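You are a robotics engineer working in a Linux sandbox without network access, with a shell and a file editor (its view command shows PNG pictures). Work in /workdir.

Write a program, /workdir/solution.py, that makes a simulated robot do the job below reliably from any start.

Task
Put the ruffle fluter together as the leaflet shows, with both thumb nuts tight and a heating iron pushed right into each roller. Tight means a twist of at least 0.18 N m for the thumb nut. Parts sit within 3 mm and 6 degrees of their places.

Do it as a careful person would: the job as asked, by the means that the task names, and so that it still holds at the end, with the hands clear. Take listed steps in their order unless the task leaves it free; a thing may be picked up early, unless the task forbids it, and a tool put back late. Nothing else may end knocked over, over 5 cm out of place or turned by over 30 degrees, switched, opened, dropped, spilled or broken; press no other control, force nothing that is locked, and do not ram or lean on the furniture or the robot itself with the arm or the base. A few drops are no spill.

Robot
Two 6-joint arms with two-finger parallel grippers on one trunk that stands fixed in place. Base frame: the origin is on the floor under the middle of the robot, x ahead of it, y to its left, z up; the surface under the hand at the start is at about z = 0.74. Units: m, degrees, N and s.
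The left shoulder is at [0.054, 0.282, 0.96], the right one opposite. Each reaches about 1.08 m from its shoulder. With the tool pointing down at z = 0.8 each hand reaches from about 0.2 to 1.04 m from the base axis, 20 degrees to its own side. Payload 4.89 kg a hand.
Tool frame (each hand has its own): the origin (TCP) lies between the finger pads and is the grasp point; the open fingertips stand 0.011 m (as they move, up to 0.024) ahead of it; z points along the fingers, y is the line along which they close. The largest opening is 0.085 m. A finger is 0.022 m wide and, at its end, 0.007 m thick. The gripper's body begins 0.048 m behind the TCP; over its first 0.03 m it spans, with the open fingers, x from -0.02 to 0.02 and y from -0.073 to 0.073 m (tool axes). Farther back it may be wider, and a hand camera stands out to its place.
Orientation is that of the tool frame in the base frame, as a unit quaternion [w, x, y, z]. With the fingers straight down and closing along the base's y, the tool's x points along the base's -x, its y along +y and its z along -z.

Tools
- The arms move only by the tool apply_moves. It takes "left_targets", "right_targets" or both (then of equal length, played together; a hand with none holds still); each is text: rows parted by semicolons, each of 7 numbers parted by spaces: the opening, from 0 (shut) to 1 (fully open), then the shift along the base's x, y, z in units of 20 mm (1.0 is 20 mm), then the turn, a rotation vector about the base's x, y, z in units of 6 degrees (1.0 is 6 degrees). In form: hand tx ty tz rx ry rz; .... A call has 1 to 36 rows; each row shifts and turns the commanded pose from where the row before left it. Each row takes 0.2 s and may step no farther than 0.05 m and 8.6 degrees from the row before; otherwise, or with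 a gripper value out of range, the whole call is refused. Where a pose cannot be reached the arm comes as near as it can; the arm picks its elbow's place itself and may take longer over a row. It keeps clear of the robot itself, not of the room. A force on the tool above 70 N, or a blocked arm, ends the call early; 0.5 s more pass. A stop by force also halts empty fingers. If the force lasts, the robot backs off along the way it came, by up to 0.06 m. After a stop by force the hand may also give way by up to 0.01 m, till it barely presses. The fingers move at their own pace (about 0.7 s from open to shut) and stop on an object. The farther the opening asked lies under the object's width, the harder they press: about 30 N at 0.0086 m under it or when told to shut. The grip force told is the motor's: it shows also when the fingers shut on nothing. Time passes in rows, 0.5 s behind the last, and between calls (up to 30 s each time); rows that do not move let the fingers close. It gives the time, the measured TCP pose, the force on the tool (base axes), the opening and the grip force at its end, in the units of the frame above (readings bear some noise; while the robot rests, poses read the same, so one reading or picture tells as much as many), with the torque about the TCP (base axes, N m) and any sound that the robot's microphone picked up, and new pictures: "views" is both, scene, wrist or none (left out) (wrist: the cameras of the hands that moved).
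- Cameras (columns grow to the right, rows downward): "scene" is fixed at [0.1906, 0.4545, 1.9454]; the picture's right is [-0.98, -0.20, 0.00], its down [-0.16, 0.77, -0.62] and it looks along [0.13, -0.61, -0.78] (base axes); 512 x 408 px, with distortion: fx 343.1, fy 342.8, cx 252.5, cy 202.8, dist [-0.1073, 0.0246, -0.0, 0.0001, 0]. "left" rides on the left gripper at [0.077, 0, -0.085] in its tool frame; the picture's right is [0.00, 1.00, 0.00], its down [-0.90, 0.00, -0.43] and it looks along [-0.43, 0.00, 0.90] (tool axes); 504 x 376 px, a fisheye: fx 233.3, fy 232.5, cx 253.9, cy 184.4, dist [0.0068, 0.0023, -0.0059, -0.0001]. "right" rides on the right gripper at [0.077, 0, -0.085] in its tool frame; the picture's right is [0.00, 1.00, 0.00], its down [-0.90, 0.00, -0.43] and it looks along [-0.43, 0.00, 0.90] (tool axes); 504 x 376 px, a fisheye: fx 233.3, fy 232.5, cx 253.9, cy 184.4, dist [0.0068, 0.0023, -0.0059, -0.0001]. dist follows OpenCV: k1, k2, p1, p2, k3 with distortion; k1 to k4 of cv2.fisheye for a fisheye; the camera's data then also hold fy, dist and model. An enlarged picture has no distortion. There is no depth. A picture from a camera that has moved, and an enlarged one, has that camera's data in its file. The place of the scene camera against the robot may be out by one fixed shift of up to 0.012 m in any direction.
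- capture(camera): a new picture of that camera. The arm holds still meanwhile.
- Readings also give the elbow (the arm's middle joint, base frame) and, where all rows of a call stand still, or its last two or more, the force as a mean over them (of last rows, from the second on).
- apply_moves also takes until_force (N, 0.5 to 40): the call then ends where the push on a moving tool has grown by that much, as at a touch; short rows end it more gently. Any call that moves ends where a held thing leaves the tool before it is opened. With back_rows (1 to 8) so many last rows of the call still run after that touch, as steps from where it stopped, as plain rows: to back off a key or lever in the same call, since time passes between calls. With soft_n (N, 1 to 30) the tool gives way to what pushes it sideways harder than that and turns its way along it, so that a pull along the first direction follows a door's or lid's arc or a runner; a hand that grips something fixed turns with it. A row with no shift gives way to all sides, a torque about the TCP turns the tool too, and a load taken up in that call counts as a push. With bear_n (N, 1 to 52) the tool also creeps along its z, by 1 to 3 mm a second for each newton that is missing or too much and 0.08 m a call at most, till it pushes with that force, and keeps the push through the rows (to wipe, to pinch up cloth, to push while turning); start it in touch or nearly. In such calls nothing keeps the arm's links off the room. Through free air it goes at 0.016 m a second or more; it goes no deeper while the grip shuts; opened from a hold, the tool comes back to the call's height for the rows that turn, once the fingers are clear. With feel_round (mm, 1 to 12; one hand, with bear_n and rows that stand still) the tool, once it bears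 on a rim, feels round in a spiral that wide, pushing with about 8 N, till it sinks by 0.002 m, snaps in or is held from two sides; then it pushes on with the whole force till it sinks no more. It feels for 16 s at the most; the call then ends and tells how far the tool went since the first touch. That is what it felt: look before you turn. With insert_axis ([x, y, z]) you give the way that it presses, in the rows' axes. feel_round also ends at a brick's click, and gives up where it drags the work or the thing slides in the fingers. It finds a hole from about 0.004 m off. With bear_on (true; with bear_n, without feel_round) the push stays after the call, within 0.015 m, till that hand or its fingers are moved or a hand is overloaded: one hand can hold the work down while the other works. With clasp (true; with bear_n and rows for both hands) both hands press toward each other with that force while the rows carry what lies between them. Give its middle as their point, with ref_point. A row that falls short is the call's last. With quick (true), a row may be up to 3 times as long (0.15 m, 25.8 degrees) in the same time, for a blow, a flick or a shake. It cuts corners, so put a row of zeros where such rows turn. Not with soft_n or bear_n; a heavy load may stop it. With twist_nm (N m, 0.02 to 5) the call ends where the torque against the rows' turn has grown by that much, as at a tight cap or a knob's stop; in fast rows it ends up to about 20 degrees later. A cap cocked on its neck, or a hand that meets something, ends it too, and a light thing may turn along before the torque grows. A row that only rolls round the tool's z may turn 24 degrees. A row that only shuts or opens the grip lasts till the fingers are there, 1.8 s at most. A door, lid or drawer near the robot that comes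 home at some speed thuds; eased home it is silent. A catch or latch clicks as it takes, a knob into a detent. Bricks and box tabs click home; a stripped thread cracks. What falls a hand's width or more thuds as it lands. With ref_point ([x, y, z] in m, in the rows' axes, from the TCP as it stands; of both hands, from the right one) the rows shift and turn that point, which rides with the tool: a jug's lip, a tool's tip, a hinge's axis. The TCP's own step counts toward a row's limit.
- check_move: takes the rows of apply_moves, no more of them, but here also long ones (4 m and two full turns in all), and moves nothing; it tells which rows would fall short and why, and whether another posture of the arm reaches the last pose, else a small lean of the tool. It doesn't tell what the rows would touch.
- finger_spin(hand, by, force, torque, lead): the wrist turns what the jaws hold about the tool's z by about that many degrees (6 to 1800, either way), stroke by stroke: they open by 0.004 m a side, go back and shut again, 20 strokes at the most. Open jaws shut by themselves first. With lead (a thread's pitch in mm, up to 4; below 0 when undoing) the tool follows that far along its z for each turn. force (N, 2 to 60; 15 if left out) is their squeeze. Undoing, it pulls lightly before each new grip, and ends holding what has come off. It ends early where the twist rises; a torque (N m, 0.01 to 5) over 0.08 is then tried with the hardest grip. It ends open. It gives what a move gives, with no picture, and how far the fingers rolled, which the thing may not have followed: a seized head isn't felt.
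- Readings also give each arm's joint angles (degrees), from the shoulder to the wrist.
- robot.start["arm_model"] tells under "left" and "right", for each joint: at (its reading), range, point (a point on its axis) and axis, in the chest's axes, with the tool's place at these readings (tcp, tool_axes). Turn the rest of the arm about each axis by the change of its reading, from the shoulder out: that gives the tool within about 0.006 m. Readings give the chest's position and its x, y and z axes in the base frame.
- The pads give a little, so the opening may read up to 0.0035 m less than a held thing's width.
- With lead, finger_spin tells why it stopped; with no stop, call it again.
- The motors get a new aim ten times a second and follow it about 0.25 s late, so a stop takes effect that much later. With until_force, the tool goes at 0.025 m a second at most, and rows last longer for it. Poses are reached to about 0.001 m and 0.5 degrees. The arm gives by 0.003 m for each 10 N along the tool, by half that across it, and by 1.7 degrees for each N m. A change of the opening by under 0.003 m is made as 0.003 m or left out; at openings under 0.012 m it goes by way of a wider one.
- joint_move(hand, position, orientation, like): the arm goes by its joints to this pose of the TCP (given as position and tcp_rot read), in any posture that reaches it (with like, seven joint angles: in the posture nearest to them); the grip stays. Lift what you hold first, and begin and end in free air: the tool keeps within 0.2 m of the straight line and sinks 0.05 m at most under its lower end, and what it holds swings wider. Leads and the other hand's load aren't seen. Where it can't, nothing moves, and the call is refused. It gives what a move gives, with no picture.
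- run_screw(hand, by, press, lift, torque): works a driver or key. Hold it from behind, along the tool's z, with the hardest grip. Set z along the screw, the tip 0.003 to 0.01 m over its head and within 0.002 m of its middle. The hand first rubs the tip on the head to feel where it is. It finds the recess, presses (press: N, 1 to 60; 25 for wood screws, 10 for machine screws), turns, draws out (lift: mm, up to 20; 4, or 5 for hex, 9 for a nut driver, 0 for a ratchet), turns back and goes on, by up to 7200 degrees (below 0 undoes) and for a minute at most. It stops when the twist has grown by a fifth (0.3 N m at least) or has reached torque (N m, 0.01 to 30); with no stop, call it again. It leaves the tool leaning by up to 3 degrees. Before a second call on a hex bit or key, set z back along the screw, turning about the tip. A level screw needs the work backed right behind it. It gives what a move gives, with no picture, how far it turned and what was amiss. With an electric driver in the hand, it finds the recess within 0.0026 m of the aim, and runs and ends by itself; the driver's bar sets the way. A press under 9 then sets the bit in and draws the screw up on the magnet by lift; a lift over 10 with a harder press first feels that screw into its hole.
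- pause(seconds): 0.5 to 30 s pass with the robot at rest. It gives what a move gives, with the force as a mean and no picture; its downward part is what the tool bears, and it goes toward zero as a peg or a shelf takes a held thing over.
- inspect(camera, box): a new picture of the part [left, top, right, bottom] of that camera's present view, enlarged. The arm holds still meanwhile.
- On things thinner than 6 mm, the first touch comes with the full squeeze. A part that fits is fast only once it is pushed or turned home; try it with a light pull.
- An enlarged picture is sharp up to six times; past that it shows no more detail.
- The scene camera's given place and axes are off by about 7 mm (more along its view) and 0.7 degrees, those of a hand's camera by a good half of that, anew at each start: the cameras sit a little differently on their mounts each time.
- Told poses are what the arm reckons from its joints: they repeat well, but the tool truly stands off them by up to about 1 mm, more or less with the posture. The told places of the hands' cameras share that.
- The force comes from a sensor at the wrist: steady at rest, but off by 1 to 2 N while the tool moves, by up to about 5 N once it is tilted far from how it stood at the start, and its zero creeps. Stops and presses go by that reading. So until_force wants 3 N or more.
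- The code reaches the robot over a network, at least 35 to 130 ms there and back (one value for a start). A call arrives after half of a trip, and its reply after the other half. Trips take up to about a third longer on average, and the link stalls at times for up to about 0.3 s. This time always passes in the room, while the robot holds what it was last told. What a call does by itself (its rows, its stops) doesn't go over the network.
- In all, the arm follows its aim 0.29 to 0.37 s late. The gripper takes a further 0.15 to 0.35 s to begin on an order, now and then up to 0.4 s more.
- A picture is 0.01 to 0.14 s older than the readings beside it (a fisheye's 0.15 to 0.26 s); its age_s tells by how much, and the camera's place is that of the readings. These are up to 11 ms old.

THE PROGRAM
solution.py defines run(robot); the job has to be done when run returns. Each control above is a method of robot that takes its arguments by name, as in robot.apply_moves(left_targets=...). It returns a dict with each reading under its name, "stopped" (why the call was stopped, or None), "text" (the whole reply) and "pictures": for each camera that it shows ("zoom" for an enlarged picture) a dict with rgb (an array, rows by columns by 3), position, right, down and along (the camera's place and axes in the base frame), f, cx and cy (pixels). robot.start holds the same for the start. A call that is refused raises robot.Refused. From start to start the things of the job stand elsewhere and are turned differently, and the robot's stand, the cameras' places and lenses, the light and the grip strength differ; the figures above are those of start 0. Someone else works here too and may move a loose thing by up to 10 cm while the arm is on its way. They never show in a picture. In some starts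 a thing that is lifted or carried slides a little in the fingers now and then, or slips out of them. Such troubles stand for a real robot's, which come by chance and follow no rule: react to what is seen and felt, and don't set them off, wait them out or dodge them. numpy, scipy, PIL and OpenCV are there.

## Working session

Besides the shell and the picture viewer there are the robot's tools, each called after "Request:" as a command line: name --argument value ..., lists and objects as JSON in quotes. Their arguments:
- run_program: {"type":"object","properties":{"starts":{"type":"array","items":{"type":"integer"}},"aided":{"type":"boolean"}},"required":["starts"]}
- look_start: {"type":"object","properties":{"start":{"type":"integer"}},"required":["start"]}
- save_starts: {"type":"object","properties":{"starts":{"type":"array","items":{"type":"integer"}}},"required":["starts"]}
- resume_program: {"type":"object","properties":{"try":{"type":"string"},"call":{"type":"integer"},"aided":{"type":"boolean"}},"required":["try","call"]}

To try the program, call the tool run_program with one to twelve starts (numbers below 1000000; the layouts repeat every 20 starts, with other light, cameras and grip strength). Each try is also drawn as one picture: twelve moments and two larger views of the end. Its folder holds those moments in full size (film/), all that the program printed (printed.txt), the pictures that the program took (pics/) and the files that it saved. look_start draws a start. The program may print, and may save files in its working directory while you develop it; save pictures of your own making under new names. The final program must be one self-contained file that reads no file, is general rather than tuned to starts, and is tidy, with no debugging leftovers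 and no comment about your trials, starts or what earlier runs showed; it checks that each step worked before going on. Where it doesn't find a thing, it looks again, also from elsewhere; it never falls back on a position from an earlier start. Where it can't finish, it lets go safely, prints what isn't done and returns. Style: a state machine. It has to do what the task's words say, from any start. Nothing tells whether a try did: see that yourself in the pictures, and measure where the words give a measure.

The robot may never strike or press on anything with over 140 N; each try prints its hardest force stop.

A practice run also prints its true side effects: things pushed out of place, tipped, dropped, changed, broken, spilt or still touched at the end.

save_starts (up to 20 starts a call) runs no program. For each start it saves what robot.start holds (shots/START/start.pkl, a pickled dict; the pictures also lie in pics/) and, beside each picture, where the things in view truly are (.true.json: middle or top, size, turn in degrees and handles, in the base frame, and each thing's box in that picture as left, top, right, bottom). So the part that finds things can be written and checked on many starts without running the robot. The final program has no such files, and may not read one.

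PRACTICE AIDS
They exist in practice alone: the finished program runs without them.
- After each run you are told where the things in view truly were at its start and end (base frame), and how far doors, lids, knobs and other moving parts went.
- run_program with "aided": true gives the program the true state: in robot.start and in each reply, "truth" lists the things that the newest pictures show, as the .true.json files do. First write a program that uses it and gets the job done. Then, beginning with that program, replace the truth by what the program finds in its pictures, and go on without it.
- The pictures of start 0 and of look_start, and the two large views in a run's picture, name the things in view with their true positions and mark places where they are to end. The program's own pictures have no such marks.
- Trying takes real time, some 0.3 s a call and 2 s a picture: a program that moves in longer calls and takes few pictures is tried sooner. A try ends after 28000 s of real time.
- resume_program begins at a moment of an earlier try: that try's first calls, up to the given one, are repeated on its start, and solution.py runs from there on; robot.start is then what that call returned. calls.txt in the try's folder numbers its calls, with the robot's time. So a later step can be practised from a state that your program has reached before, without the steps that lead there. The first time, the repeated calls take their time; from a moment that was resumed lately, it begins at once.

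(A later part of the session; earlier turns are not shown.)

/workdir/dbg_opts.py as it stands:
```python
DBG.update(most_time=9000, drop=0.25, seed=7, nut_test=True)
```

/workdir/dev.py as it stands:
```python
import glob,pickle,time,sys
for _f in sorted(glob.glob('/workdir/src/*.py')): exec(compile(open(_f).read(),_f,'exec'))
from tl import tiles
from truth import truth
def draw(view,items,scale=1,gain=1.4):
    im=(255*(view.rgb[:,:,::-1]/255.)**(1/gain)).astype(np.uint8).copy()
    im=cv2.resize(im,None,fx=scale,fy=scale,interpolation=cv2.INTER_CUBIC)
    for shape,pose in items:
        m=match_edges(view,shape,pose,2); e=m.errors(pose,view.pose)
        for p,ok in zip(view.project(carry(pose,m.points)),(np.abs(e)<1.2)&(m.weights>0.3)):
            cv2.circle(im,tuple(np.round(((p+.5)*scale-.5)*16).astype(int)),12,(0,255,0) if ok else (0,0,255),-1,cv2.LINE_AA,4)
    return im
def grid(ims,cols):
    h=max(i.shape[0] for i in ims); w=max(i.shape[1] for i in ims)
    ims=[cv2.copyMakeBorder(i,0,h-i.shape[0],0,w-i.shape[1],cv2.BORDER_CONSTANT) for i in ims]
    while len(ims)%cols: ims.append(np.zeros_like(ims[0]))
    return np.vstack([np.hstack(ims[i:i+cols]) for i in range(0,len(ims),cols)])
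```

```bash
cd /workdir; cat src/h_job.py
```

```text
# ---------------------------------------------------------------- the job

SQUEEZE = 9 * MM        # how far under a part's width the fingers are driven
FIRM = 0.3              # N m, the twist to which a thumb nut is turned, if the fingers can give it
TIGHT = 0.21            # N m, the least reading that makes sure of the 0.18 N m asked for
PITCH = 1.0             # mm, of the studs
MOST_MOVES = 16         # moves and setbacks for one step


class State(enum.Enum):
    SURVEY = enum.auto()
    SEEK = enum.auto()
    CHOOSE = enum.auto()
    PICK = enum.auto()
    DRAG = enum.auto()
    PRESS = enum.auto()
    CARRY = enum.auto()
    LINE_UP = enum.auto()
    INSERT = enum.auto()
    CENTRE = enum.auto()
    TIGHTEN = enum.auto()
    LET_GO = enum.auto()
    CHECK = enum.auto()
    RECOVER = enum.auto()
    FINISH = enum.auto()
    END = enum.auto()


class Job:
    """The state machine. Each state is a method of its name, which gives the next state."""

    def __init__(self, robot):
        self.robot, self.scene = robot, Scene()
        self.hands = Hands(robot, self.scene)
        self.surveyor, self.planner = Surveyor(self.hands), Planner(self.hands)
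        self.plan = None
        self.grasp = None       # the pose of the held part in the tool's axes
        self.fluter = None      # the pose of the frame as the working hand last saw it
        self.driven = None      # the name of the step whose part the hand has just driven home
        self.moves = self.tries = self.most_fitted = 0

    def run(self):
        state = State.SURVEY
        while state is not State.END:
            try:
                state = getattr(self, state.name.lower())()
            except (Trouble, self.robot.Refused) as trouble:
                print(f"{state.name}: {trouble}")
                self.moves += 1
                state = (State.END if state is State.FINISH
                         else State.FINISH if self.moves > MOST_MOVES + 3 else State.RECOVER)
        undone = [step.name for step in self.scene.undone]
        print("Not done: " + ", ".join(undone) if undone else "The fluter is put together.")

    # ---- what the states share

    @property
    def arm(self):
        return self.plan.arm

    @property
    def load(self):
        return [(self.plan.thing.kind.shape, self.grasp)]

    @property
    def way_in(self):
        return self.fluter[:3, :3] @ self.plan.goal.way_in

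    @property
    def held_pose(self):
        """The held part's pose in the fluter's axes."""
        return inverse(self.fluter) @ self.arm.pose @ self.grasp

    @property
    def actual_grip(self):
        return replace(self.plan.grip, tool=inverse(self.grasp))

    def holding(self):
        return self.grasp is not None and -4.5 * MM < self.arm.opening - self.plan.grip.width < 2 * MM

    def tool_for(self, before):
        """The tool pose that puts the held part that far before its goal."""
        return self.fluter @ self.plan.goal.before(before) @ inverse(self.grasp)

    def short_of_goal(self):
        return self.plan.goal.short_by(self.held_pose)

    def frame_in(self, view):
        """The frame's pose as that picture shows it; the hand's own errors drop out against it."""
        known, hiders = self.scene.frame.pose, view.hiders
        view.hiders = [body for body in hiders if body[0] is not FRAME.shape]
        fit = best_fit([view], FRAME.shape, [known], (1.5, 1.5, 0, 0, 0, 0), tries=1)
        view.hiders = hiders
        return fit.pose if fit.share > 0.5 and gap(fit.pose, known)[0] < 3 * MM else known

    def seen_on_way(self, views):
        """Measures how far the part has got on the way to its goal, in the first picture that shows it
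        clearly or else in the best. Gives whether it shows there."""
        thing, goal, most = self.plan.thing, self.plan.goal, 0.45
        for count, view in enumerate(views, 1):
            self.fluter = self.frame_in(view)
            starts = [self.fluter @ goal.before(distance) @ spin for distance in np.arange(-2 * MM, goal.lead_in, 2 * MM)
                      for spin in (all_round(X) if thing.kind is CRANK else [np.eye(4)])]
            fit = best_fit([view], thing.kind.shape, starts, (*(1 + 2 * abs(goal.way_in)), 3, 3, 3),
                           axes=self.fluter[:3, :3], tries=4)
            if thing.kind is HALF:
                fit = either_way([view], Thing(HALF, fit.pose), (1, 1, 1, 3, 3, 3), slide=0)
            if fit.share > most:
                most, pose = fit.share, inverse(self.fluter) @ fit.pose
                if goal.is_under_way(pose):
                    pose[:3, 3] = goal.before(goal.short_by(pose))[:3, 3]
                thing.pose = self.scene.frame.pose @ pose
            if most > (0.62 if count < 3 else 0.45):
                break
        return most > 0.45

    def see_held(self):
        """Measures how the part lies in the fingers."""
        arm, plan, kind = self.arm, self.plan, self.plan.thing.kind
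        arm.rest()
        if not self.holding():
            raise Trouble(f"the {kind.name} has slipped out")
        held = Thing(kind, arm.pose @ self.grasp)
        view = self.hands.look(arm, held.hull, 15 * MM)
        fit = in_fingers(view, plan.grip.shape or kind.shape, held.pose, arm.pose, 0.02 if self.tries % 2 else 0.1)
        if fit.share < 0.35:
            raise Trouble(f"the {kind.name} does not show in the fingers")
        self.grasp = inverse(arm.pose) @ fit.pose
        distance, angle = gap(self.actual_grip.tool, plan.grip.tool)
        if distance > 5 * MM or angle > 6:
            cost, plan.stand_off = self.planner.putting(arm, plan.thing, self.actual_grip, plan.goal)
            if np.isinf(cost):
                raise Trouble(f"the {kind.name} has slid too far in the fingers")

    def lay_down(self):
        """Lays the held part on a free spot, or else on what is under it."""
        arm, plan = self.arm, self.plan
        rest = self.moves <= MOST_MOVES + 1 and self.planner.rest_for_held(arm, plan.thing, self.actual_grip)
        if rest:
            plan.goal = rest
            self.hands.travel(arm, self.tool_for(rest.lead_in), self.load)
        arm.feel(at_height(arm.pose, self.scene.level), 5)

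    def release(self, back):
        """Opens the fingers and draws them off in that direction."""
        arm, plan = self.arm, self.plan
        plan.thing.pose, self.grasp = self.scene.frame.pose @ self.held_pose, None
        self.scene.loose.append(plan.thing)
        arm.set_opening(max(arm.opening, plan.grip.width + LET_GO))
        arm.go(moved(arm.pose, back * 0.03), step=0.015)

    # ---- the states

    def survey(self):
        self.surveyor.survey()
        return State.CHOOSE

    def seek(self):
        """Looks for the part that is no longer where it was last known."""
        lost, self.plan = self.plan.thing, None
        self.scene.loose.remove(lost)
        self.surveyor.seek(lost.kind, lost.middle)
        return State.SURVEY if self.scene.lacks(lost.kind) else State.CHOOSE

    def choose(self):
        """Ticks off the present step if its part is home, or else plans the next move towards it."""
        scene, self.plan = self.scene, None
        if not scene.undone:
            return State.FINISH
        step = scene.undone[0]
        for thing in scene.on_the_way(step):
            home = any(variant.is_home(scene.in_fluter(thing)) for variant in step.variants())
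            if home and (step.may_slide or self.driven == step.name):
                scene.loose.remove(thing)
                scene.fitted[step] = Thing(step.kind, scene.frame.pose @ step.place)
                if len(scene.fitted) > self.most_fitted:
                    self.most_fitted, self.moves = len(scene.fitted), 0
                return State.CHOOSE
        if self.moves >= MOST_MOVES:
            return State.FINISH
        self.moves += 1
        self.plan, self.driven = self.planner.next_move(step), None
        self.fluter, self.tries = scene.frame.pose, 0
        return State.PICK

    def pick(self):
        arm, thing, grip = self.arm, self.plan.thing, self.plan.grip
        shape, known = thing.kind.shape, thing.pose
        under_way = self.plan.goal.is_under_way(self.scene.in_fluter(thing))
        arm.asked = min(self.plan.opening, FULL_OPENING)
        self.hands.travel(arm, known @ grip.tool @ shift(z=-HOVER))
        view = self.hands.look(arm, thing.middle, shape.radius + 12 * MM, without=thing)
        if under_way:
            self.seen_on_way([view])
        else:
            fit = either_way([view], thing, FLAT)
            if fit.share < 0.45:
                raise Trouble(f"the {thing.kind.name} is not where it was seen")
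            thing.pose = fit.pose
        distance, angle = gap(known, thing.pose)
        if distance > 4 * MM or angle > 7 and thing.kind is not NUT:
            return State.CHOOSE
        pose = self.fluter @ self.scene.in_fluter(thing)
        tool = moved(pose @ grip.tool, (0 if grip.width else 5 * MM) * Z)
        arm.go(tool @ shift(z=-0.8 * HOVER), step=0.01)
        if arm.feel(tool, 6):
            arm.go(tool @ shift(z=-HOVER), step=0.01)
            raise Trouble(f"the fingers met something on their way to the {thing.kind.name}")
        if not grip.width:
            return State.PRESS if under_way else State.DRAG
        arm.trim(tool)
        arm.set_opening(grip.width - SQUEEZE)
        self.grasp = inverse(arm.pose) @ pose
        self.grasp = moved(self.grasp, (inverse(grip.tool) - self.grasp)[:3, 3] * Y)
        self.scene.loose.remove(thing)
        if not self.holding():
            raise Trouble(f"the fingers did not shut on the {thing.kind.name}")
        if under_way:
            return State.INSERT
        arm.go(moved(arm.pose, 0.03 * Z), step=0.01)
        return State.CARRY

    def drag(self):
        arm, thing = self.arm, self.plan.thing
        way = (self.scene.frame.pose @ self.plan.goal.place - thing.pose)[:3, 3]
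        if not arm.feel(moved(arm.pose, -0.016 * Z), 4):
            raise Trouble(f"the fingers did not come down on the {thing.kind.name}")
        arm.move(moved(arm.pose, way), step=4 * MM, bear_n=5, insert_axis=[0, 0, -1])
        arm.go(moved(arm.pose, 0.03 * Z), step=0.01)
        thing.pose = moved(thing.pose, way)
        return State.SEEK

    def press(self):
        """Pushes a part down that has stuck in its fork."""
        start, short = self.arm.pose, self.plan.goal.short_by(self.scene.in_fluter(self.plan.thing))
        self.arm.feel(moved(start, (short + 0.01) * self.way_in), 12)
        self.arm.go(start @ shift(z=-HOVER), step=0.01)
        return State.CHECK

    def carry(self):
        self.see_held()
        self.hands.travel(self.arm, self.tool_for(self.plan.goal.lead_in + 4 * MM), self.load)
        return State.LINE_UP

    def line_up(self):
        arm, goal = self.arm, self.plan.goal
        self.see_held()
        if goal.name != FREE_SPOT:
            held = Thing(goal.kind, arm.pose @ self.grasp)
            view = self.hands.look(arm, held.middle, max(goal.kind.shape.radius + 8 * MM, 40 * MM))
            view.hiders.append(held.body)
            self.fluter = self.frame_in(view)
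        arm.trim(self.tool_for(goal.lead_in))
        return State.INSERT

    def insert(self):
        arm, goal, stand_off = self.arm, self.plan.goal, self.plan.stand_off
        enough = 10 * MM if goal.screwed else stand_off + (6 if goal.may_slide or self.tries else 2.5) * MM
        arm.feel(self.tool_for(stand_off or -6 * MM), 8)
        if self.holding() and self.short_of_goal() > enough and not goal.may_slide and goal.kind is not IRON:
            arm.wriggle(self.way_in)
        if not self.holding():
            raise Trouble(f"the {goal.kind.name} has slipped out")
        if self.short_of_goal() < enough:
            return State.TIGHTEN if goal.screwed else State.CENTRE if goal.centred else State.LET_GO
        self.tries += 1
        arm.go(moved(arm.pose, (self.short_of_goal() - goal.lead_in - 2 * MM) * self.way_in), step=0.01)
        if self.tries > 3:
            raise Trouble(f"the {goal.kind.name} does not go in")
        return State.LINE_UP

    def centre(self):
        """Feels for both ends of a roller's play and leaves it midway, so that the next bearings pass its barrel."""
        arm, along = self.arm, self.fluter[:3, 0]
        start, ends = moved(arm.pose, 0.5 * MM * Z), []
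        for side in (1, -1):
            arm.move(moved(start, side * 6 * MM * along), step=0.6 * MM, until_force=4)
            ends.append((arm.pose - start)[:3, 3] @ along)
        arm.trim(moved(start, np.mean(ends) * along), 0.25 * MM)
        return State.LET_GO

    def tighten(self):
        """Takes the nut anew, square to its stud, and spins it down. The spin overrates the twist,
        so that slow strokes follow, in which the wrist measures it."""
        arm, plan = self.arm, self.plan
        short, most = self.short_of_goal(), 0
        arm.set_opening(plan.grip.width + LET_GO)
        self.grasp = inverse(plan.grip.tool)
        arm.trim(self.tool_for(short))
        for _ in range(11):
            if most > TIGHT / 2 or arm.spin(FIRM, PITCH):
                arm.set_opening(plan.grip.width + LET_GO)
                arm.trim(self.tool_for(0))
                most = max(most, arm.wrench(FIRM))
            if most >= FIRM:
                break
        if most < TIGHT:
            raise Trouble("the thumb nut does not get tight")
        return State.LET_GO

    def let_go(self):
        self.driven = self.plan.goal.name
        self.release(-self.way_in)
        return State.CHECK

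    def check(self):
        """Measures where the part has come to rest. A bearing that stays up sits on the barrel of a
        roller, which then has to be centred again."""
        scene, goal, thing = self.scene, self.plan.goal, self.plan.thing
        thing.pose = scene.frame.pose @ goal.before(max(0, goal.short_by(scene.in_fluter(thing)) - goal.may_slide))
        views = self.hands.looks_at(thing, 0.2, 0.025, [self.way_in])
        if not self.seen_on_way(itertools.islice(views, 6)):
            print(f"CHECK: the {thing.kind.name} is not to be seen in its place")
            return State.SEEK
        rollers = [step for step in scene.fitted if step.centred]
        pose = scene.in_fluter(thing)
        stuck = goal.is_under_way(pose) and goal.short_by(pose) > (8 if self.plan.grip.width else 2.5) * MM
        if stuck and rollers and thing.kind in (HALF, DOUBLE):
            scene.loose.append(scene.fitted.pop(rollers[-1]))
        return State.CHOOSE

    def recover(self):
        """Frees the hand. The part that it was after is then looked for where it last was."""
        if not self.plan:
            return State.FINISH if self.moves >= MOST_MOVES else State.SURVEY
        pose = self.scene.in_fluter(self.plan.thing) if self.grasp is None else self.held_pose
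        under_way = self.plan.goal.is_under_way(pose)
        if self.grasp is not None:
            self.arm.rest()
            if self.holding() and not under_way:
                self.lay_down()
            self.release(-self.way_in if under_way else Z)
        return State.FINISH if self.moves >= MOST_MOVES else State.CHECK if under_way else State.SEEK

    def finish(self):
        for arm in self.hands.arms:
            self.hands.park(arm)
        return State.END


def run(robot):
    Job(robot).run()
```

```bash
cd /workdir; cat dbg.py; cat sv.py | head -80; cat lg.sh; cat t13.py
```

```text
# ---- development harness (not part of the final program)
import pickle, time, os, resource
DBG = dict(stop_after=None, resume=None)
exec(open('/workdir/dbg_opts.py').read())
class Spy:
    def __init__(s, robot): s.robot, s.calls, s.clock, s.grip, s.crank = robot, 0, 0, 0, None
    def __getattr__(s, k):
        f = getattr(s.robot, k)
        if not callable(f) or k == 'Refused': return f
        def call(**a):
            r = f(**a); s.calls += 1
            if 'clock' in r: s.clock = r['clock']
            if 'left_force' in r: s.last = r; g = max(r['left_grasp_force'], r['right_grasp_force']); s.grip = g if g > 5 else s.grip
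            if 'truth' in r and r['truth'] and 'truths' in s.__dict__: s.truths.update({(t['name'], *t['centre']): t for t in r['truth']})
            for t in r.get('truth') or ():
                if t['name'] == 'crank roller': s.crank = t.get('tilt', 0)
            if r.get('stopped') or k == 'finger_spin':
                side = a.get('hand') or ('left' if 'left_targets' in a else 'right')
                log('   stop', s.calls, side, r[side + '_position'], r.get('stopped'), (r['fingers rolled'], r['strokes']) if k == 'finger_spin' else '')
            return r
        return call
LOG = []
def log(*a):
    with open('log.txt', 'a') as f: f.write(' '.join(str(x) for x in a) + '\n')
def r1(v, k=1): return np.round(np.asarray(v, float), k).tolist()
def show(p): v = untwist(p); return r1(np.r_[v[:3] / MM, np.degrees(v[3:])])
SHAPES = {id(k.shape): k.name for k in (FRAME, RACK, HALF, DOUBLE, BUFFER, CRANK, PLAIN, YOKE, NUT, FEED, IRON, CRANK_ARM)}
SHAPES.update({id(g.shape): k.name for k in (IRON, HALF, DOUBLE, BUFFER) for g in k.grips})
def name_of(shape):
    return SHAPES.get(id(shape)) or next(('gripper', o) for o in range(88) if gripper_shape(o, True) is shape)
_look = Arm.look
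VIEWS = []
def look(self, point, radius):
    v = _look(self, point, radius); v.n = len(VIEWS); v.call = self.robot.calls; v.fits = []; v.state = STATE[0]; v.side = self.side; v.tool = self.pose
    VIEWS.append(v); return v
Arm.look = look
_fits_from = fits_from
def fits_from(views, shape, starts, *a, **k):
    fits = _fits_from(views, shape, starts, *a, **k); fit = best(fits)
    for v in views:
        if hasattr(v, 'fits'): v.fits.append((name_of(shape), fit.pose, fit.share, starts[0], [(name_of(s), p) for s, p in v.hiders]))
    if STATE[0] not in ('survey', 'seek'): log('   fit', views[0].n, name_of(shape), 'share', round(fit.share, 2), 'merit', round(fit.merit), 'vs start', r1(k.get('axes', np.eye(3)).T @ (carry(fit.pose, shape.middle) - carry(starts[0], shape.middle)) / MM), r1(k.get('axes', np.eye(3)).T @ np.degrees(untwist(fit.pose @ inverse(starts[0]))[3:])))
    return fits
SAVED = [0]
def flush(final=False):
    os.makedirs('views', exist_ok=True)
    for v in VIEWS[SAVED[0]:]:
        pickle.dump(dict(jpg=cv2.imencode('.png', v.rgb.astype(np.uint8))[1] if DBG.get('png') else cv2.imencode('.jpg', v.rgb.astype(np.uint8), [1, 97, cv2.IMWRITE_JPEG_SAMPLING_FACTOR, cv2.IMWRITE_JPEG_SAMPLING_FACTOR_444])[1], told=v.told, f=v.f, centre=v.centre, mount=v.sight.mount, offset=v.sight.offset, colour=v.sight.table_colour,
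                         fits=v.fits, state=v.state, side=v.side, tool=v.tool, gripper=name_of(v.gripper[0]), call=v.call), open(f'views/{v.n:03d}.pkl', 'wb'))
    for k in range(SAVED[0], len(VIEWS)): VIEWS[k] = None
    SAVED[0] = len(VIEWS)
FAILED = set(); STATE = ['']; LOST = ['']; N0 = []
def snapshot(job):
    sc = job.scene
    th = lambda t: t and (t.kind.name, t.pose, t.quality)
    return dict(frame=th(sc.frame), rack=th(sc.rack), loose=[th(t) for t in sc.loose], fitted={s.name: th(t) for s, t in sc.fitted.items()},
                ground=sc.ground and sc.ground.__dict__, workplace=sc.workplace, sights=[(a.sight.mount, a.sight.table_colour, a.told_camera, a.asked) for a in job.hands.arms], offsets=[a.sight.offset for a in job.hands.arms], driven=job.driven, rounds=job.surveyor.rounds)
def restore(job, d):
    K = {k.name: k for k in (FRAME, RACK, HALF, DOUBLE, BUFFER, CRANK, PLAIN, YOKE, NUT, FEED, IRON)}
    th = lambda t: t and Thing(K[t[0]], t[1], t[2]); sc = job.scene
    sc.frame, sc.rack, sc.loose = th(d['frame']), th(d['rack']), [th(t) for t in d['loose']]
    sc.fitted = {s: th(d['fitted'][s.name]) for s in sc.steps if s.name in d['fitted']}
    sc.ground = Ground.__new__(Ground); sc.ground.__dict__.update(d['ground']); sc.workplace = d['workplace']
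    for a, (m, c, t, asked) in zip(job.hands.arms, d['sights']): a.sight.mount, a.sight.table_colour, a.told_camera, a.asked = m, c, t, asked
    job.surveyor.rounds = d['rounds']; job.driven = d.get('driven')
    for a, o in zip(job.hands.arms, d.get('offsets', ())): a.sight.offset = o
def wrap(name):
    f = getattr(Job, name)
    def g(self):
        STATE[0] = name; t0 = time.process_time(); spy = self.robot
        if name == 'survey' and DBG['resume']:
            restore(self, pickle.load(open(DBG['resume'], 'rb'))); DBG['resume'] = None
            if not DBG.get('resume_survey'): return State.CHOOSE
        if name == 'drag': log('   drag from', r1(self.plan.thing.middle / MM))
        if name == 'seek': LOST[0] = self.plan.thing.kind.name; spy.truths = {}
        if name == 'choose':
            os.makedirs('snap', exist_ok=True); pickle.dump(snapshot(self), open(f'snap/{spy.calls}.pkl', 'wb'))
            N0.append(len(self.scene.fitted))
            if spy.crank is not None and N0[-1] > 2: log('   crank tilt', N0[-1], spy.crank)
            if N0[-1] - N0[0] >= DBG.get('more', 99) or spy.clock > DBG.get('most_time', 1500) or DBG['stop_after'] is not None and len(self.scene.fitted) >= DBG['stop_after']: return State.FINISH
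        log(name.upper(), 'call', spy.calls, 'view', len(VIEWS), 't', getattr(spy, 'clock', 0), self.scene.undone[0].name if name == 'choose' and self.scene.undone else '')
        try:
            key = name, self.plan and self.plan.goal.name
            if name in DBG.get('fail', ()) and key not in FAILED and key[1] != FREE_SPOT:
                FAILED.add(key)
                if name == 'check' and DBG.get('fail_seek'): log('   !!! Trouble injected at', key[1]); return State.SEEK
                raise Trouble('injected at ' + key[1])
            return f(self)
        except Exception as e:
            log('   !!!', type(e).__name__, e); raise
        finally:
            p, sc = self.plan, self.scene
            if name == 'seek':
                for t in getattr(spy, 'truths', {}).values():
                    if LOST[0].split()[0] in t['name']: log('   true', t['name'], t['centre'], t.get('yaw'), t.get('tilt'))
                for t in sc.loose[-1:]: log('   last loose', t.kind.name, r1(t.middle, 4), 'up', r1(t.pose[2, :3], 2), 'q', round(t.quality, 2))
            if name == 'survey' and sc.frame:
                for a in self.hands.arms: log('   mount', a.side, show(a.sight.mount), r1(a.sight.offset / MM))
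                for t in [sc.frame, sc.rack, *sc.loose]: t and log('   ', t.kind.name, r1(t.middle, 4), 'yaw', round(heading(t.pose[:3, 0]), 1), 'up', r1(t.pose[2, :3], 2), 'q', round(t.quality, 2))
            if name == 'choose' and p:
                log('   plan', p.arm.side, p.thing.kind.name, r1(p.thing.middle, 3), '->', p.goal.name, 'tilts', round(angle_between(-Z, (p.thing.pose @ p.grip.tool)[:3, 2])), round(angle_between(-Z, (p.goal.place @ p.grip.tool)[:3, 2])),
                    'grip', r1(p.grip.tool[:3, 3] / MM), r1(p.grip.tool[:3, 0], 2), 'open', r1(p.opening / MM), 'standoff', r1(p.stand_off / MM), 'cost', r1(p.cost), 'goalcost', r1(p.goal.cost), 'cpu', r1(time.process_time() - t0))
            if name in ('pick', 'carry', 'line_up') and self.grasp is not None:
                log('   opening', r1(p.arm.opening / MM), 'grasp vs nominal (tool axes)', r1((carry(self.grasp, p.thing.kind.shape.middle) - carry(inverse(p.grip.tool), p.thing.kind.shape.middle)) / MM), show(self.grasp @ p.grip.tool)[3:])
            flush()
    setattr(Job, name, g)
_carry = Job.carry
RNG = [None]
def carry_or_drop(self):
    RNG[0] = RNG[0] or np.random.default_rng(int(abs(self.robot.start['left_position'][0]) * 1e5 + abs(self.robot.start['right_position'][1]) * 1e7) + DBG.get('seed', 0))
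    rng, arm, kind = RNG[0], self.arm, self.plan.thing.kind
    p = DBG.get('drop', 0); p = p.get(kind.name, p.get('', 0)) if isinstance(p, dict) else p
    if rng.random() > p or self.moves > DBG.get('drop_moves', 1): return _carry(self)
    poses, last = [], arm.pose
    for w in self.hands.route(arm, self.tool_for(self.plan.goal.lead_in + 4 * MM), self.load):
        poses += arm.way(last, w, 0.04); last = w
    k = int(rng.integers(0, len(poses))); rows, last = [], arm.pose
    poses = (poses + [poses[-1]] * 3)[:k + 3][-36:] if k + 3 <= 36 else poses[:36]
    for i, pose in enumerate(poses):
        spin = Rotation.from_matrix(pose[:3, :3] @ last[:3, :3].T).as_rotvec(degrees=True)
        o = arm.asked if i < len(poses) - 3 else min(FULL_OPENING, self.plan.grip.width + 8 * MM)
        rows.append(' '.join(f'{v:.5f}' for v in (o / FULL_OPENING, *(pose[:3, 3] - last[:3, 3]) / 0.02, *spin / 6))); last = pose
    arm.read(self.robot.apply_moves(**{arm.side + '_targets': ';'.join(rows)})); arm.still = False; arm.rest()
    log('   DROP', kind.name, 'at', r1(self.held_pose[:3, 3] / MM, 0)); arm.set_opening(arm.asked)
    raise Trouble('dropped on purpose')
Job.carry = carry_or_drop
for _s in State:
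    if _s is not State.END: wrap(_s.name.lower())
_examine = Surveyor.examine
def examine(self, guess):
    t = _examine(self, guess)
    log('   examine', len(VIEWS), guess.kind.name, r1(guess.middle, 3), round(guess.quality, 2), '->', t.kind.name, r1(t.middle, 3), r1(t.pose[2, :3], 2), round(t.quality, 2)); return t
Surveyor.examine = examine
_centre = Arm.trim
def trim(self, pose, within=0.4 * MM):
    _centre(self, pose, within)
    if STATE[0] == 'centre': log('   trim miss', r1((self.pose - pose)[:3, 3] / MM, 2), 'y', r1(self.pose[1, 3] / MM))
Arm.trim = trim
_short = Job.short_of_goal
def short(self):
    p = self.plan; now = inverse(self.fluter) @ p.arm.pose @ self.grasp
    log('   at', r1((now - p.goal.place)[:3, 3] / MM), show(now @ inverse(p.goal.place))[3:], 'force', r1(self.robot.last[p.arm.side + '_force'])); return _short(self)
Job.short_of_goal = short
_wrench = Arm.wrench
def wrench(self, enough):
    seen, play = [], self.play
    def spy_play(*a, **k):
        r = play(*a, **k); seen.append(self.twist); return r
    self.play = spy_play; most = _wrench(self, enough); del self.play
    log('   wrench', round(most, 2), seen[1:-1], 'grip', self.robot.grip); return most
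Arm.wrench = wrench
def nut_test(job, spy):
    sc = job.scene
    for step in [s for s in sc.steps if s.screwed]:
        thing = sc.fitted[step]; plan = job.planner.plan(thing, [step]); arm = plan.arm
        tool = thing.pose @ plan.grip.tool; arm.asked = plan.opening
        job.hands.travel(arm, tool @ shift(z=-HOVER)); arm.feel(tool, 6); arm.trim(tool); arm.rest(); z = arm.twist; arm.set_opening(0); out = []
        for k in range(4):
            arm.play([swung(arm.pose, arm.pose[:3, 3], Z, -6)]); out.append(round(arm.twist - z, 2))
        print('nut test', step.name, *out)
        arm.set_opening(plan.opening); arm.go(moved(arm.pose, 0.04 * Z), step=0.015)
    for arm in job.hands.arms: job.hands.park(arm)
def run(robot):
    t0 = time.time(); spy = Spy(robot)
    if DBG.get('resumes'):
        clock = robot.start['clock']; import re
        for run_, call_ in DBG['resumes']:
            t = float(re.search(rf'CHOOSE call {call_} view \d+ t ([\d.]+)', open(f'/workdir/runs/{run_}/log.txt').read())[1])
            if abs(t - clock) < 3: DBG['resume'] = f'/workdir/runs/{run_}/snap/{call_}.pkl'
    if DBG['resume']:
        first = pickle.load(open(DBG.get('start') or os.path.dirname(DBG['resume']) + '/../start.pkl', 'rb'))
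        spy.start = {**first, **robot.start, 'pictures': first['pictures']}
    pickle.dump(spy.start, open('start.pkl', 'wb'))
    job = Job(spy); job.run()
    if DBG.get('nut_test') and not job.scene.undone: nut_test(job, spy)
    print('calls', spy.calls, 'views', len(VIEWS), 'clock', spy.clock, 'real', round(time.time() - t0), 'cpu', round(time.process_time()), 'MB', resource.getrusage(resource.RUSAGE_SELF).ru_maxrss >> 10)
# show saved views with their fits: sv.py RUN n n n ... [-s scale] [-c cols] [-g]
from dev import *
K={k.name:k for k in(FRAME,RACK,HALF,DOUBLE,BUFFER,CRANK,PLAIN,YOKE,NUT,FEED,IRON,CRANK_ARM)}
def shape_of(n): return K[n].shape if isinstance(n,str) else gripper_shape(n[1],True)
def rundir(r): return r if '/' in r else sorted(glob.glob(f'/workdir/runs/*{r}'))[-1]
def load_view(run,n):
    d=pickle.load(open(f'{rundir(run)}/views/{n:03d}.pkl','rb'))
    pic=dict(rgb=cv2.imdecode(d['jpg'],1),right=d['told'][:3,0],down=d['told'][:3,1],along=d['told'][:3,2],position=d['told'][:3,3],f=d['f'],cx=d['centre'][0],cy=d['centre'][1])
    v=View(pic,Sight(d['mount'],d.get('offset',np.zeros(3)),d['colour'])); v.gripper=(shape_of(d['gripper']),d['tool']); v.hiders=[v.gripper]; v.d=d; return v
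def picture(run,n,scale=1,grip=False,plain=False):
    v=load_view(run,n); d=v.d; im=draw(v,[],scale)
    fits=[] if plain else d['fits'] if d['state'] not in('survey','seek') else sorted(d['fits'],key=lambda f:-f[2])[:12]
    last={}
    for f in fits: last[(f[0],*np.round(f[1][:2,3]/.03))]=max(f,last.get((f[0],*np.round(f[1][:2,3]/.03)),f),key=lambda f:f[2])
    for name,pose,share,start,hiders in last.values():
        v.hiders=[(shape_of(a),b) for a,b in hiders]
        o=draw(v,[(shape_of(name),pose)],scale); m=(o!=draw(v,[],scale)).any(2); im[m]=o[m]
    if grip:
        for c in v.gripper[0].corners:
            m=v.silhouette([(type('S',(),dict(corners=[c])),v.gripper[1])])
            for k in cv2.findContours(cv2.resize(m,None,fx=scale,fy=scale,interpolation=cv2.INTER_NEAREST),cv2.RETR_EXTERNAL,cv2.CHAIN_APPROX_SIMPLE)[0]: cv2.polylines(im,[k],True,(255,200,0),1)
    cv2.putText(im,f"{n} {d['state']} "+' '.join(f'{f[2]:.2f}' for f in last.values())[:30],(4,16),0,.55,(255,255,255),2); return im
def scene_of(run,snap=None):
    d=pickle.load(open(f'{rundir(run)}/snap/{snap}.pkl' if snap else sorted(glob.glob(f'{rundir(run)}/snap/*.pkl'),key=lambda f:int(f.split('/')[-1][:-4]))[0],'rb'))
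    th=lambda t:t and Thing(K[t[0]],t[1],t[2]); sc=Scene()
    sc.frame,sc.rack,sc.loose=th(d['frame']),th(d['rack']),[th(t) for t in d['loose']]
    sc.fitted={s:th(d['fitted'][s.name]) for s in sc.steps if s.name in d['fitted']}
    sc.ground=Ground.__new__(Ground); sc.ground.__dict__.update(d['ground']); sc.workplace=d['workplace']; return sc
class NoHands:
    def __init__(s,scene): s.scene=scene
if __name__=='__main__':
    import argparse; ap=argparse.ArgumentParser(); ap.add_argument('run'); ap.add_argument('n',nargs='+'); ap.add_argument('-s',type=float,default=1); ap.add_argument('-c',type=int,default=3); ap.add_argument('-g',action='store_true'); ap.add_argument('-p',action='store_true'); a=ap.parse_args()
    ns=[(r,k) for x in a.n for r,y in [x.split(':') if ':' in x else (a.run,x)] for k in (range(int(y.split('-')[0]),int(y.split('-')[-1])+1))]
    im=grid([picture(r,n,max(1,int(a.s)),a.g,a.p) for r,n in ns],min(a.c,len(ns)))
    cv2.imwrite('v/a.png',im if a.s>=1 else cv2.resize(im,None,fx=a.s,fy=a.s,interpolation=cv2.INTER_AREA))
#!/bin/bash
# lg.sh RUN : compact log
grep -v "^PICK\|^CARRY\|^LINE_UP\|^INSERT\|^LET_GO\|^CHECK" $(ls -d /workdir/runs/*$1 | tail -1)/log.txt | sed 's/vs start//; s/grasp vs nominal (tool axes)/G/; s/; the commanded pose.*//; s/the force on the tool changed by as much as was asked/touch/; s/, / /g; s/-0\.0\b/0/g; s/\b0\.0\b/0/g'
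from sv import *
import types
def setup(run,snap):
    sc=scene_of(run,snap); st=pickle.load(open(rundir(run)+'/start.pkl','rb'))
    h=Hands(types.SimpleNamespace(start=st),sc); return sc,h,Planner(h)
def ground_picture(sc,k=4):
    g=sc.ground; im=cv2.cvtColor((np.clip(g.heights/0.1,0,1)*200+55*~g.free).astype(np.uint8),cv2.COLOR_GRAY2BGR); im=cv2.resize(im,None,fx=k,fy=k,interpolation=cv2.INTER_NEAREST)
    for t in sc.things():
        p=((carry(t.pose,t.kind.shape.hull)[:,:2]-g.CORNER)/g.CELL*k+k/2)[:,::-1].astype(np.int32)
        cv2.polylines(im,[cv2.convexHull(np.ascontiguousarray(p))],True,(0,255,0) if t in sc.loose else (0,128,255),1)
    return im[::-1,::-1]
if __name__=='__main__':
    sc,h,pl=setup('022_start29',407)
    t=[t for t in sc.loose if t.kind is HALF][0]; print(np.round(sc.in_fluter(t),3))
    for g in HALF.grips:
        tilt=angle_between(-Z,(t.pose@g.tool)[:3,2])
        if tilt<62:
            c=[pl.taking(a,t,g)[0] for a in h.arms]
            print(round(tilt),round(g.width/MM),np.round((t.pose@g.tool)[:3,1],1),round(g.cost,1),np.round(c,1),end=' | ')
    cv2.imwrite('v/a.png',ground_picture(sc))
```

```bash
cd /workdir; grep -n -i "nut" runs/038_start126/log.txt | cut -c1-220 | head -60
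```

```text
17:    thumb nut [0.828, -0.1623, 0.7481] yaw -0.1 up [0.0, -0.0, 1.0] q 0.77
18:    thumb nut [0.8336, 0.0224, 0.7481] yaw 0.1 up [-0.0, -0.0, 1.0] q 0.72
523:CHOOSE call 613 view 127 t 1194.7 left thumb nut
524:   plan right thumb nut [0.828, -0.162, 0.748] -> left thumb nut tilts 0 0 grip [0.0, -0.0, 30.7] [0.87, -0.5, -0.0] open 37.4 standoff 0.0 cost 1.2 goalcost 0.0 cpu 3.8
526:   fit 127 thumb nut share 0.78 merit 59 vs start [-1.2, 0.5, 0.0] [0.0, 0.0, -2.9]
527:   fit 127 thumb nut share 0.4 merit -32 vs start [-4.3, 2.2, 0.0] [0.0, 0.0, -1.3]
528:   fit 127 thumb nut share 0.3 merit -60 vs start [-3.5, 1.7, 0.0] [0.0, 0.0, -1.7]
531:   DROP thumb nut at [-58.0, 18.0, 153.0]
536:   examine 138 thumb nut [0.807, -0.015, 0.748] 0.85 -> thumb nut [0.808, -0.015, 0.749] [-0.01, 0.01, -1.0] 0.72
537:   true thumb nut [0.833, 0.023, 0.748] 86.0 0
538:   true thumb nut [0.808, -0.014, 0.748] -117.0 180
539:   last loose thumb nut [0.8083, -0.0147, 0.749] up [-0.01, 0.01, -1.0] q 0.72
541:CHOOSE call 660 view 138 t 1284.6 left thumb nut
542:   plan left thumb nut [0.834, 0.022, 0.748] -> left thumb nut tilts 0 0 grip [-0.0, -0.0, 30.7] [-0.71, -0.71, -0.0] open 37.4 standoff 0.0 cost 1.3 goalcost 0.0 cpu 3.4
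544:   fit 138 thumb nut share 0.8 merit 62 vs start [0.3, -0.5, 0.0] [-0.0, 0.0, 0.3]
545:   fit 138 thumb nut share 0.25 merit -77 vs start [1.9, 1.5, 0.0] [0.0, -0.0, -0.9]
546:   fit 138 thumb nut share 0.23 merit -82 vs start [1.9, 1.4, 0.0] [-0.0, 0.0, 0.2]
549:   fit 139 thumb nut share 0.52 merit 3 vs start [0.0, 0.7, -0.0] [0.4, -0.0, 0.1]
550:   fit 139 thumb nut share 0.89 merit 70 vs start [0.2, -0.1, 0.6] [0.0, -1.5, -0.0]
553:   fit 140 thumb nut share 0.72 merit 41 vs start [-0.0, 2.9, 0.0] [-0.5, -0.0, -0.1]
554:   fit 140 thumb nut share 0.91 merit 78 vs start [0.1, -0.0, 0.4] [0.0, -0.7, 0.0]
570:   fit 142 thumb nut share 0.85 merit 74 vs start [-0.4, -0.0, 1.7] [1.5, -0.2, 0.4]
572:CHOOSE call 707 view 143 t 1533.9 left thumb nut
574:CHOOSE call 707 view 143 t 1533.9 right thumb nut
575:   plan left thumb nut [0.808, -0.015, 0.749] -> free spot tilts 1 0 grip [0.0, 0.0, -10.7] [0.71, -0.71, 0.0] open 37.4 standoff 2.0 cost 62.3 goalcost 60.0 cpu 6.6
577:   fit 143 thumb nut share 0.55 merit 16 vs start [-0.1, -0.0, 0.0] [-0.0, 0.0, -2.0]
578:   fit 143 thumb nut share 0.72 merit 46 vs start [2.2, 2.5, 0.0] [0.0, 0.0, -1.5]
579:   fit 143 thumb nut share 0.73 merit 47 vs start [2.2, 2.5, 0.0] [0.0, 0.0, -1.5]
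581:CHOOSE call 710 view 144 t 1547.9 right thumb nut
582:   plan right thumb nut [0.811, -0.012, 0.749] -> right thumb nut tilts 1 0 grip [0.0, -0.0, 30.7] [0.87, -0.5, -0.0] open 37.4 standoff 0.0 cost 1.2 goalcost 0.0 cpu 3.3
584:   fit 144 thumb nut share 0.62 merit 24 vs start [-4.2, -1.2, 0.0] [0.0, 0.0, -2.1]
585:   fit 144 thumb nut share 0.57 merit 20 vs start [-1.9, -2.7, 0.0] [0.0, 0.0, -2.0]
586:   fit 144 thumb nut share 0.58 merit 25 vs start [-1.9, -2.7, 0.0] [0.0, 0.0, -1.8]
588:CHOOSE call 714 view 145 t 1563.4 right thumb nut
589:   plan right thumb nut [0.806, -0.013, 0.749] -> right thumb nut tilts 1 0 grip [0.0, -0.0, 30.7] [0.87, -0.5, -0.0] open 37.4 standoff 0.0 cost 1.2 goalcost 0.0 cpu 3.5
591:   fit 145 thumb nut share 0.69 merit 40 vs start [-0.4, -0.1, 0.0] [-0.0, -0.0, -2.4]
592:   fit 145 thumb nut share 0.52 merit 7 vs start [2.1, -1.5, 0.0] [0.0, 0.0, -2.3]
593:   fit 145 thumb nut share 0.56 merit 18 vs start [2.1, -1.6, 0.0] [-0.0, 0.0, -1.6]
596:   fit 146 thumb nut share 0.39 merit -22 vs start [0.0, 1.3, -0.0] [0.4, 0.0, 0.0]
597:   fit 146 thumb nut share 0.58 merit 17 vs start [0.5, -0.1, -0.2] [0.2, -3.6, 0.0]
598:   fit 146 thumb nut share 0.67 merit 34 vs start [5.3, -0.4, 8.5] [0.1, 43.3, 0.0]
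599:   fit 146 thumb nut share 0.81 merit 63 vs start [9.1, -0.3, 10.9] [0.2, 43.5, 0.2]
602:   fit 147 thumb nut share 0.79 merit 59 vs start [-0.0, 1.5, 0.0] [-0.1, 0.0, -0.1]
603:   fit 147 thumb nut share 0.8 merit 60 vs start [-0.0, 0.1, 0.2] [0.0, 0.0, -0.1]
604:   fit 147 thumb nut share 0.83 merit 66 vs start [7.2, 0.1, 7.0] [-0.1, 36.0, 0.0]
623:   !!! Trouble the thumb nut does not get tight
626:   examine 159 thumb nut [0.771, -0.191, 0.748] 0.53 -> thumb nut [0.776, -0.184, 0.768] [0.92, 0.11, -0.38] 0.06
627:   examine 161 thumb nut [0.726, -0.102, 0.76] 0.71 -> thumb nut [0.753, -0.097, 0.773] [0.97, 0.08, -0.22] 0.27
628:   examine 163 thumb nut [0.746, -0.062, 0.765] 0.64 -> thumb nut [0.733, -0.057, 0.765] [0.2, -0.03, 0.98] 0.14
629:   examine 165 thumb nut [0.767, -0.224, 0.765] 0.61 -> thumb nut [0.761, -0.249, 0.764] [1.0, 0.0, 0.04] 0.25
630:   examine 167 thumb nut [0.903, -0.13, 0.748] 0.58 -> thumb nut [0.927, -0.143, 0.756] [0.65, -0.01, -0.76] 0.24
631:   true thumb nut [0.719, -0.012, 0.864] -159.0 0
632:   true thumb nut [0.72, -0.128, 0.865] 145.0 179
638:   examine 192 thumb nut [0.726, -0.102, 0.76] 0.68 -> thumb nut [0.737, -0.116, 0.764] [0.02, -0.01, 1.0] 0.15
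639:   examine 194 thumb nut [0.766, -0.222, 0.765] 0.68 -> thumb nut [0.757, -0.236, 0.76] [1.0, 0.01, 0.04] 0.17
640:   examine 196 thumb nut [0.903, -0.13, 0.748] 0.6 -> thumb nut [0.922, -0.143, 0.753] [-0.66, -0.07, 0.75] 0.26
641:   examine 198 thumb nut [0.746, -0.165, 0.76] 0.58 -> thumb nut [0.73, -0.163, 0.762] [0.07, -0.09, 0.99] 0.18
650:CHOOSE call 901 view 198 t 2702.9 right thumb nut
651:   !!! Trouble no thumb nut is to be seen
657:   examine 218 thumb nut [0.758, -0.152, 0.748] 0.58 -> thumb nut [0.735, -0.158, 0.761] [1.0, -0.05, 0.02] 0.27
```

```bash
cd /workdir; python3 sv.py 038_start126 136-138 143-147 -c 4; sed -n 595,624p runs/038_start126/log.txt | cut -c1-200
```

```text
CARRY call 722 view 146 t 1576.9 
   fit 146 thumb nut share 0.39 merit -22 vs start [0.0, 1.3, -0.0] [0.4, 0.0, 0.0]
   fit 146 thumb nut share 0.58 merit 17 vs start [0.5, -0.1, -0.2] [0.2, -3.6, 0.0]
   fit 146 thumb nut share 0.67 merit 34 vs start [5.3, -0.4, 8.5] [0.1, 43.3, 0.0]
   fit 146 thumb nut share 0.81 merit 63 vs start [9.1, -0.3, 10.9] [0.2, 43.5, 0.2]
   opening 25.6 grasp vs nominal (tool axes) [-2.7, -0.6, 4.5] [0.6, -1.9, 0.1]
LINE_UP call 725 view 147 t 1604.0 
   fit 147 thumb nut share 0.79 merit 59 vs start [-0.0, 1.5, 0.0] [-0.1, 0.0, -0.1]
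   fit 147 thumb nut share 0.8 merit 60 vs start [-0.0, 0.1, 0.2] [0.0, 0.0, -0.1]
   fit 147 thumb nut share 0.83 merit 66 vs start [7.2, 0.1, 7.0] [-0.1, 36.0, 0.0]
   fit 148 frame share 0.47 merit -2 vs start [-0.0, 0.3, 0.0] [0.0, 0.0, 0.0]
   opening 25.6 grasp vs nominal (tool axes) [-2.7, -0.7, 4.3] [0.5, -1.9, 0.1]
INSERT call 732 view 149 t 1613.5 
   at [-0.7, 0.2, -3.6] [0.5, 0.0, -0.5] force [-0.4, -0.4, 3.0]
   at [-0.7, 0.2, -3.6] [0.5, 0.0, -0.5] force [-0.4, -0.4, 3.0]
TIGHTEN call 733 view 149 t 1615.8 
   at [-0.7, 0.2, -3.6] [0.5, 0.0, -0.5] force [-0.4, -0.4, 3.0]
   stop 739 right [0.7193, -0.128, 0.8842] None (1010.0, 7)
   stop 740 right [0.7198, -0.1276, 0.8861] None (900.0, 6)
   stop 741 right [0.7193, -0.1276, 0.8867] None (900.0, 6)
   stop 742 right [0.7195, -0.127, 0.887] None (900.0, 6)
   stop 743 right [0.7194, -0.1282, 0.8873] None (900.0, 6)
   stop 744 right [0.7194, -0.1282, 0.8874] None (900.0, 6)
   stop 745 right [0.7199, -0.128, 0.8883] None (900.0, 6)
   stop 746 right [0.7197, -0.1281, 0.8893] None (900.0, 6)
   stop 747 right [0.7201, -0.1282, 0.8902] None (720.0, 5)
   stop 748 right [0.7202, -0.1282, 0.8937] None (900.0, 6)
   stop 749 right [0.7206, -0.1278, 0.8948] None (900.0, 6)
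   !!! Trouble the thumb nut does not get tight
RECOVER call 749 view 149 t 2314.5 
```

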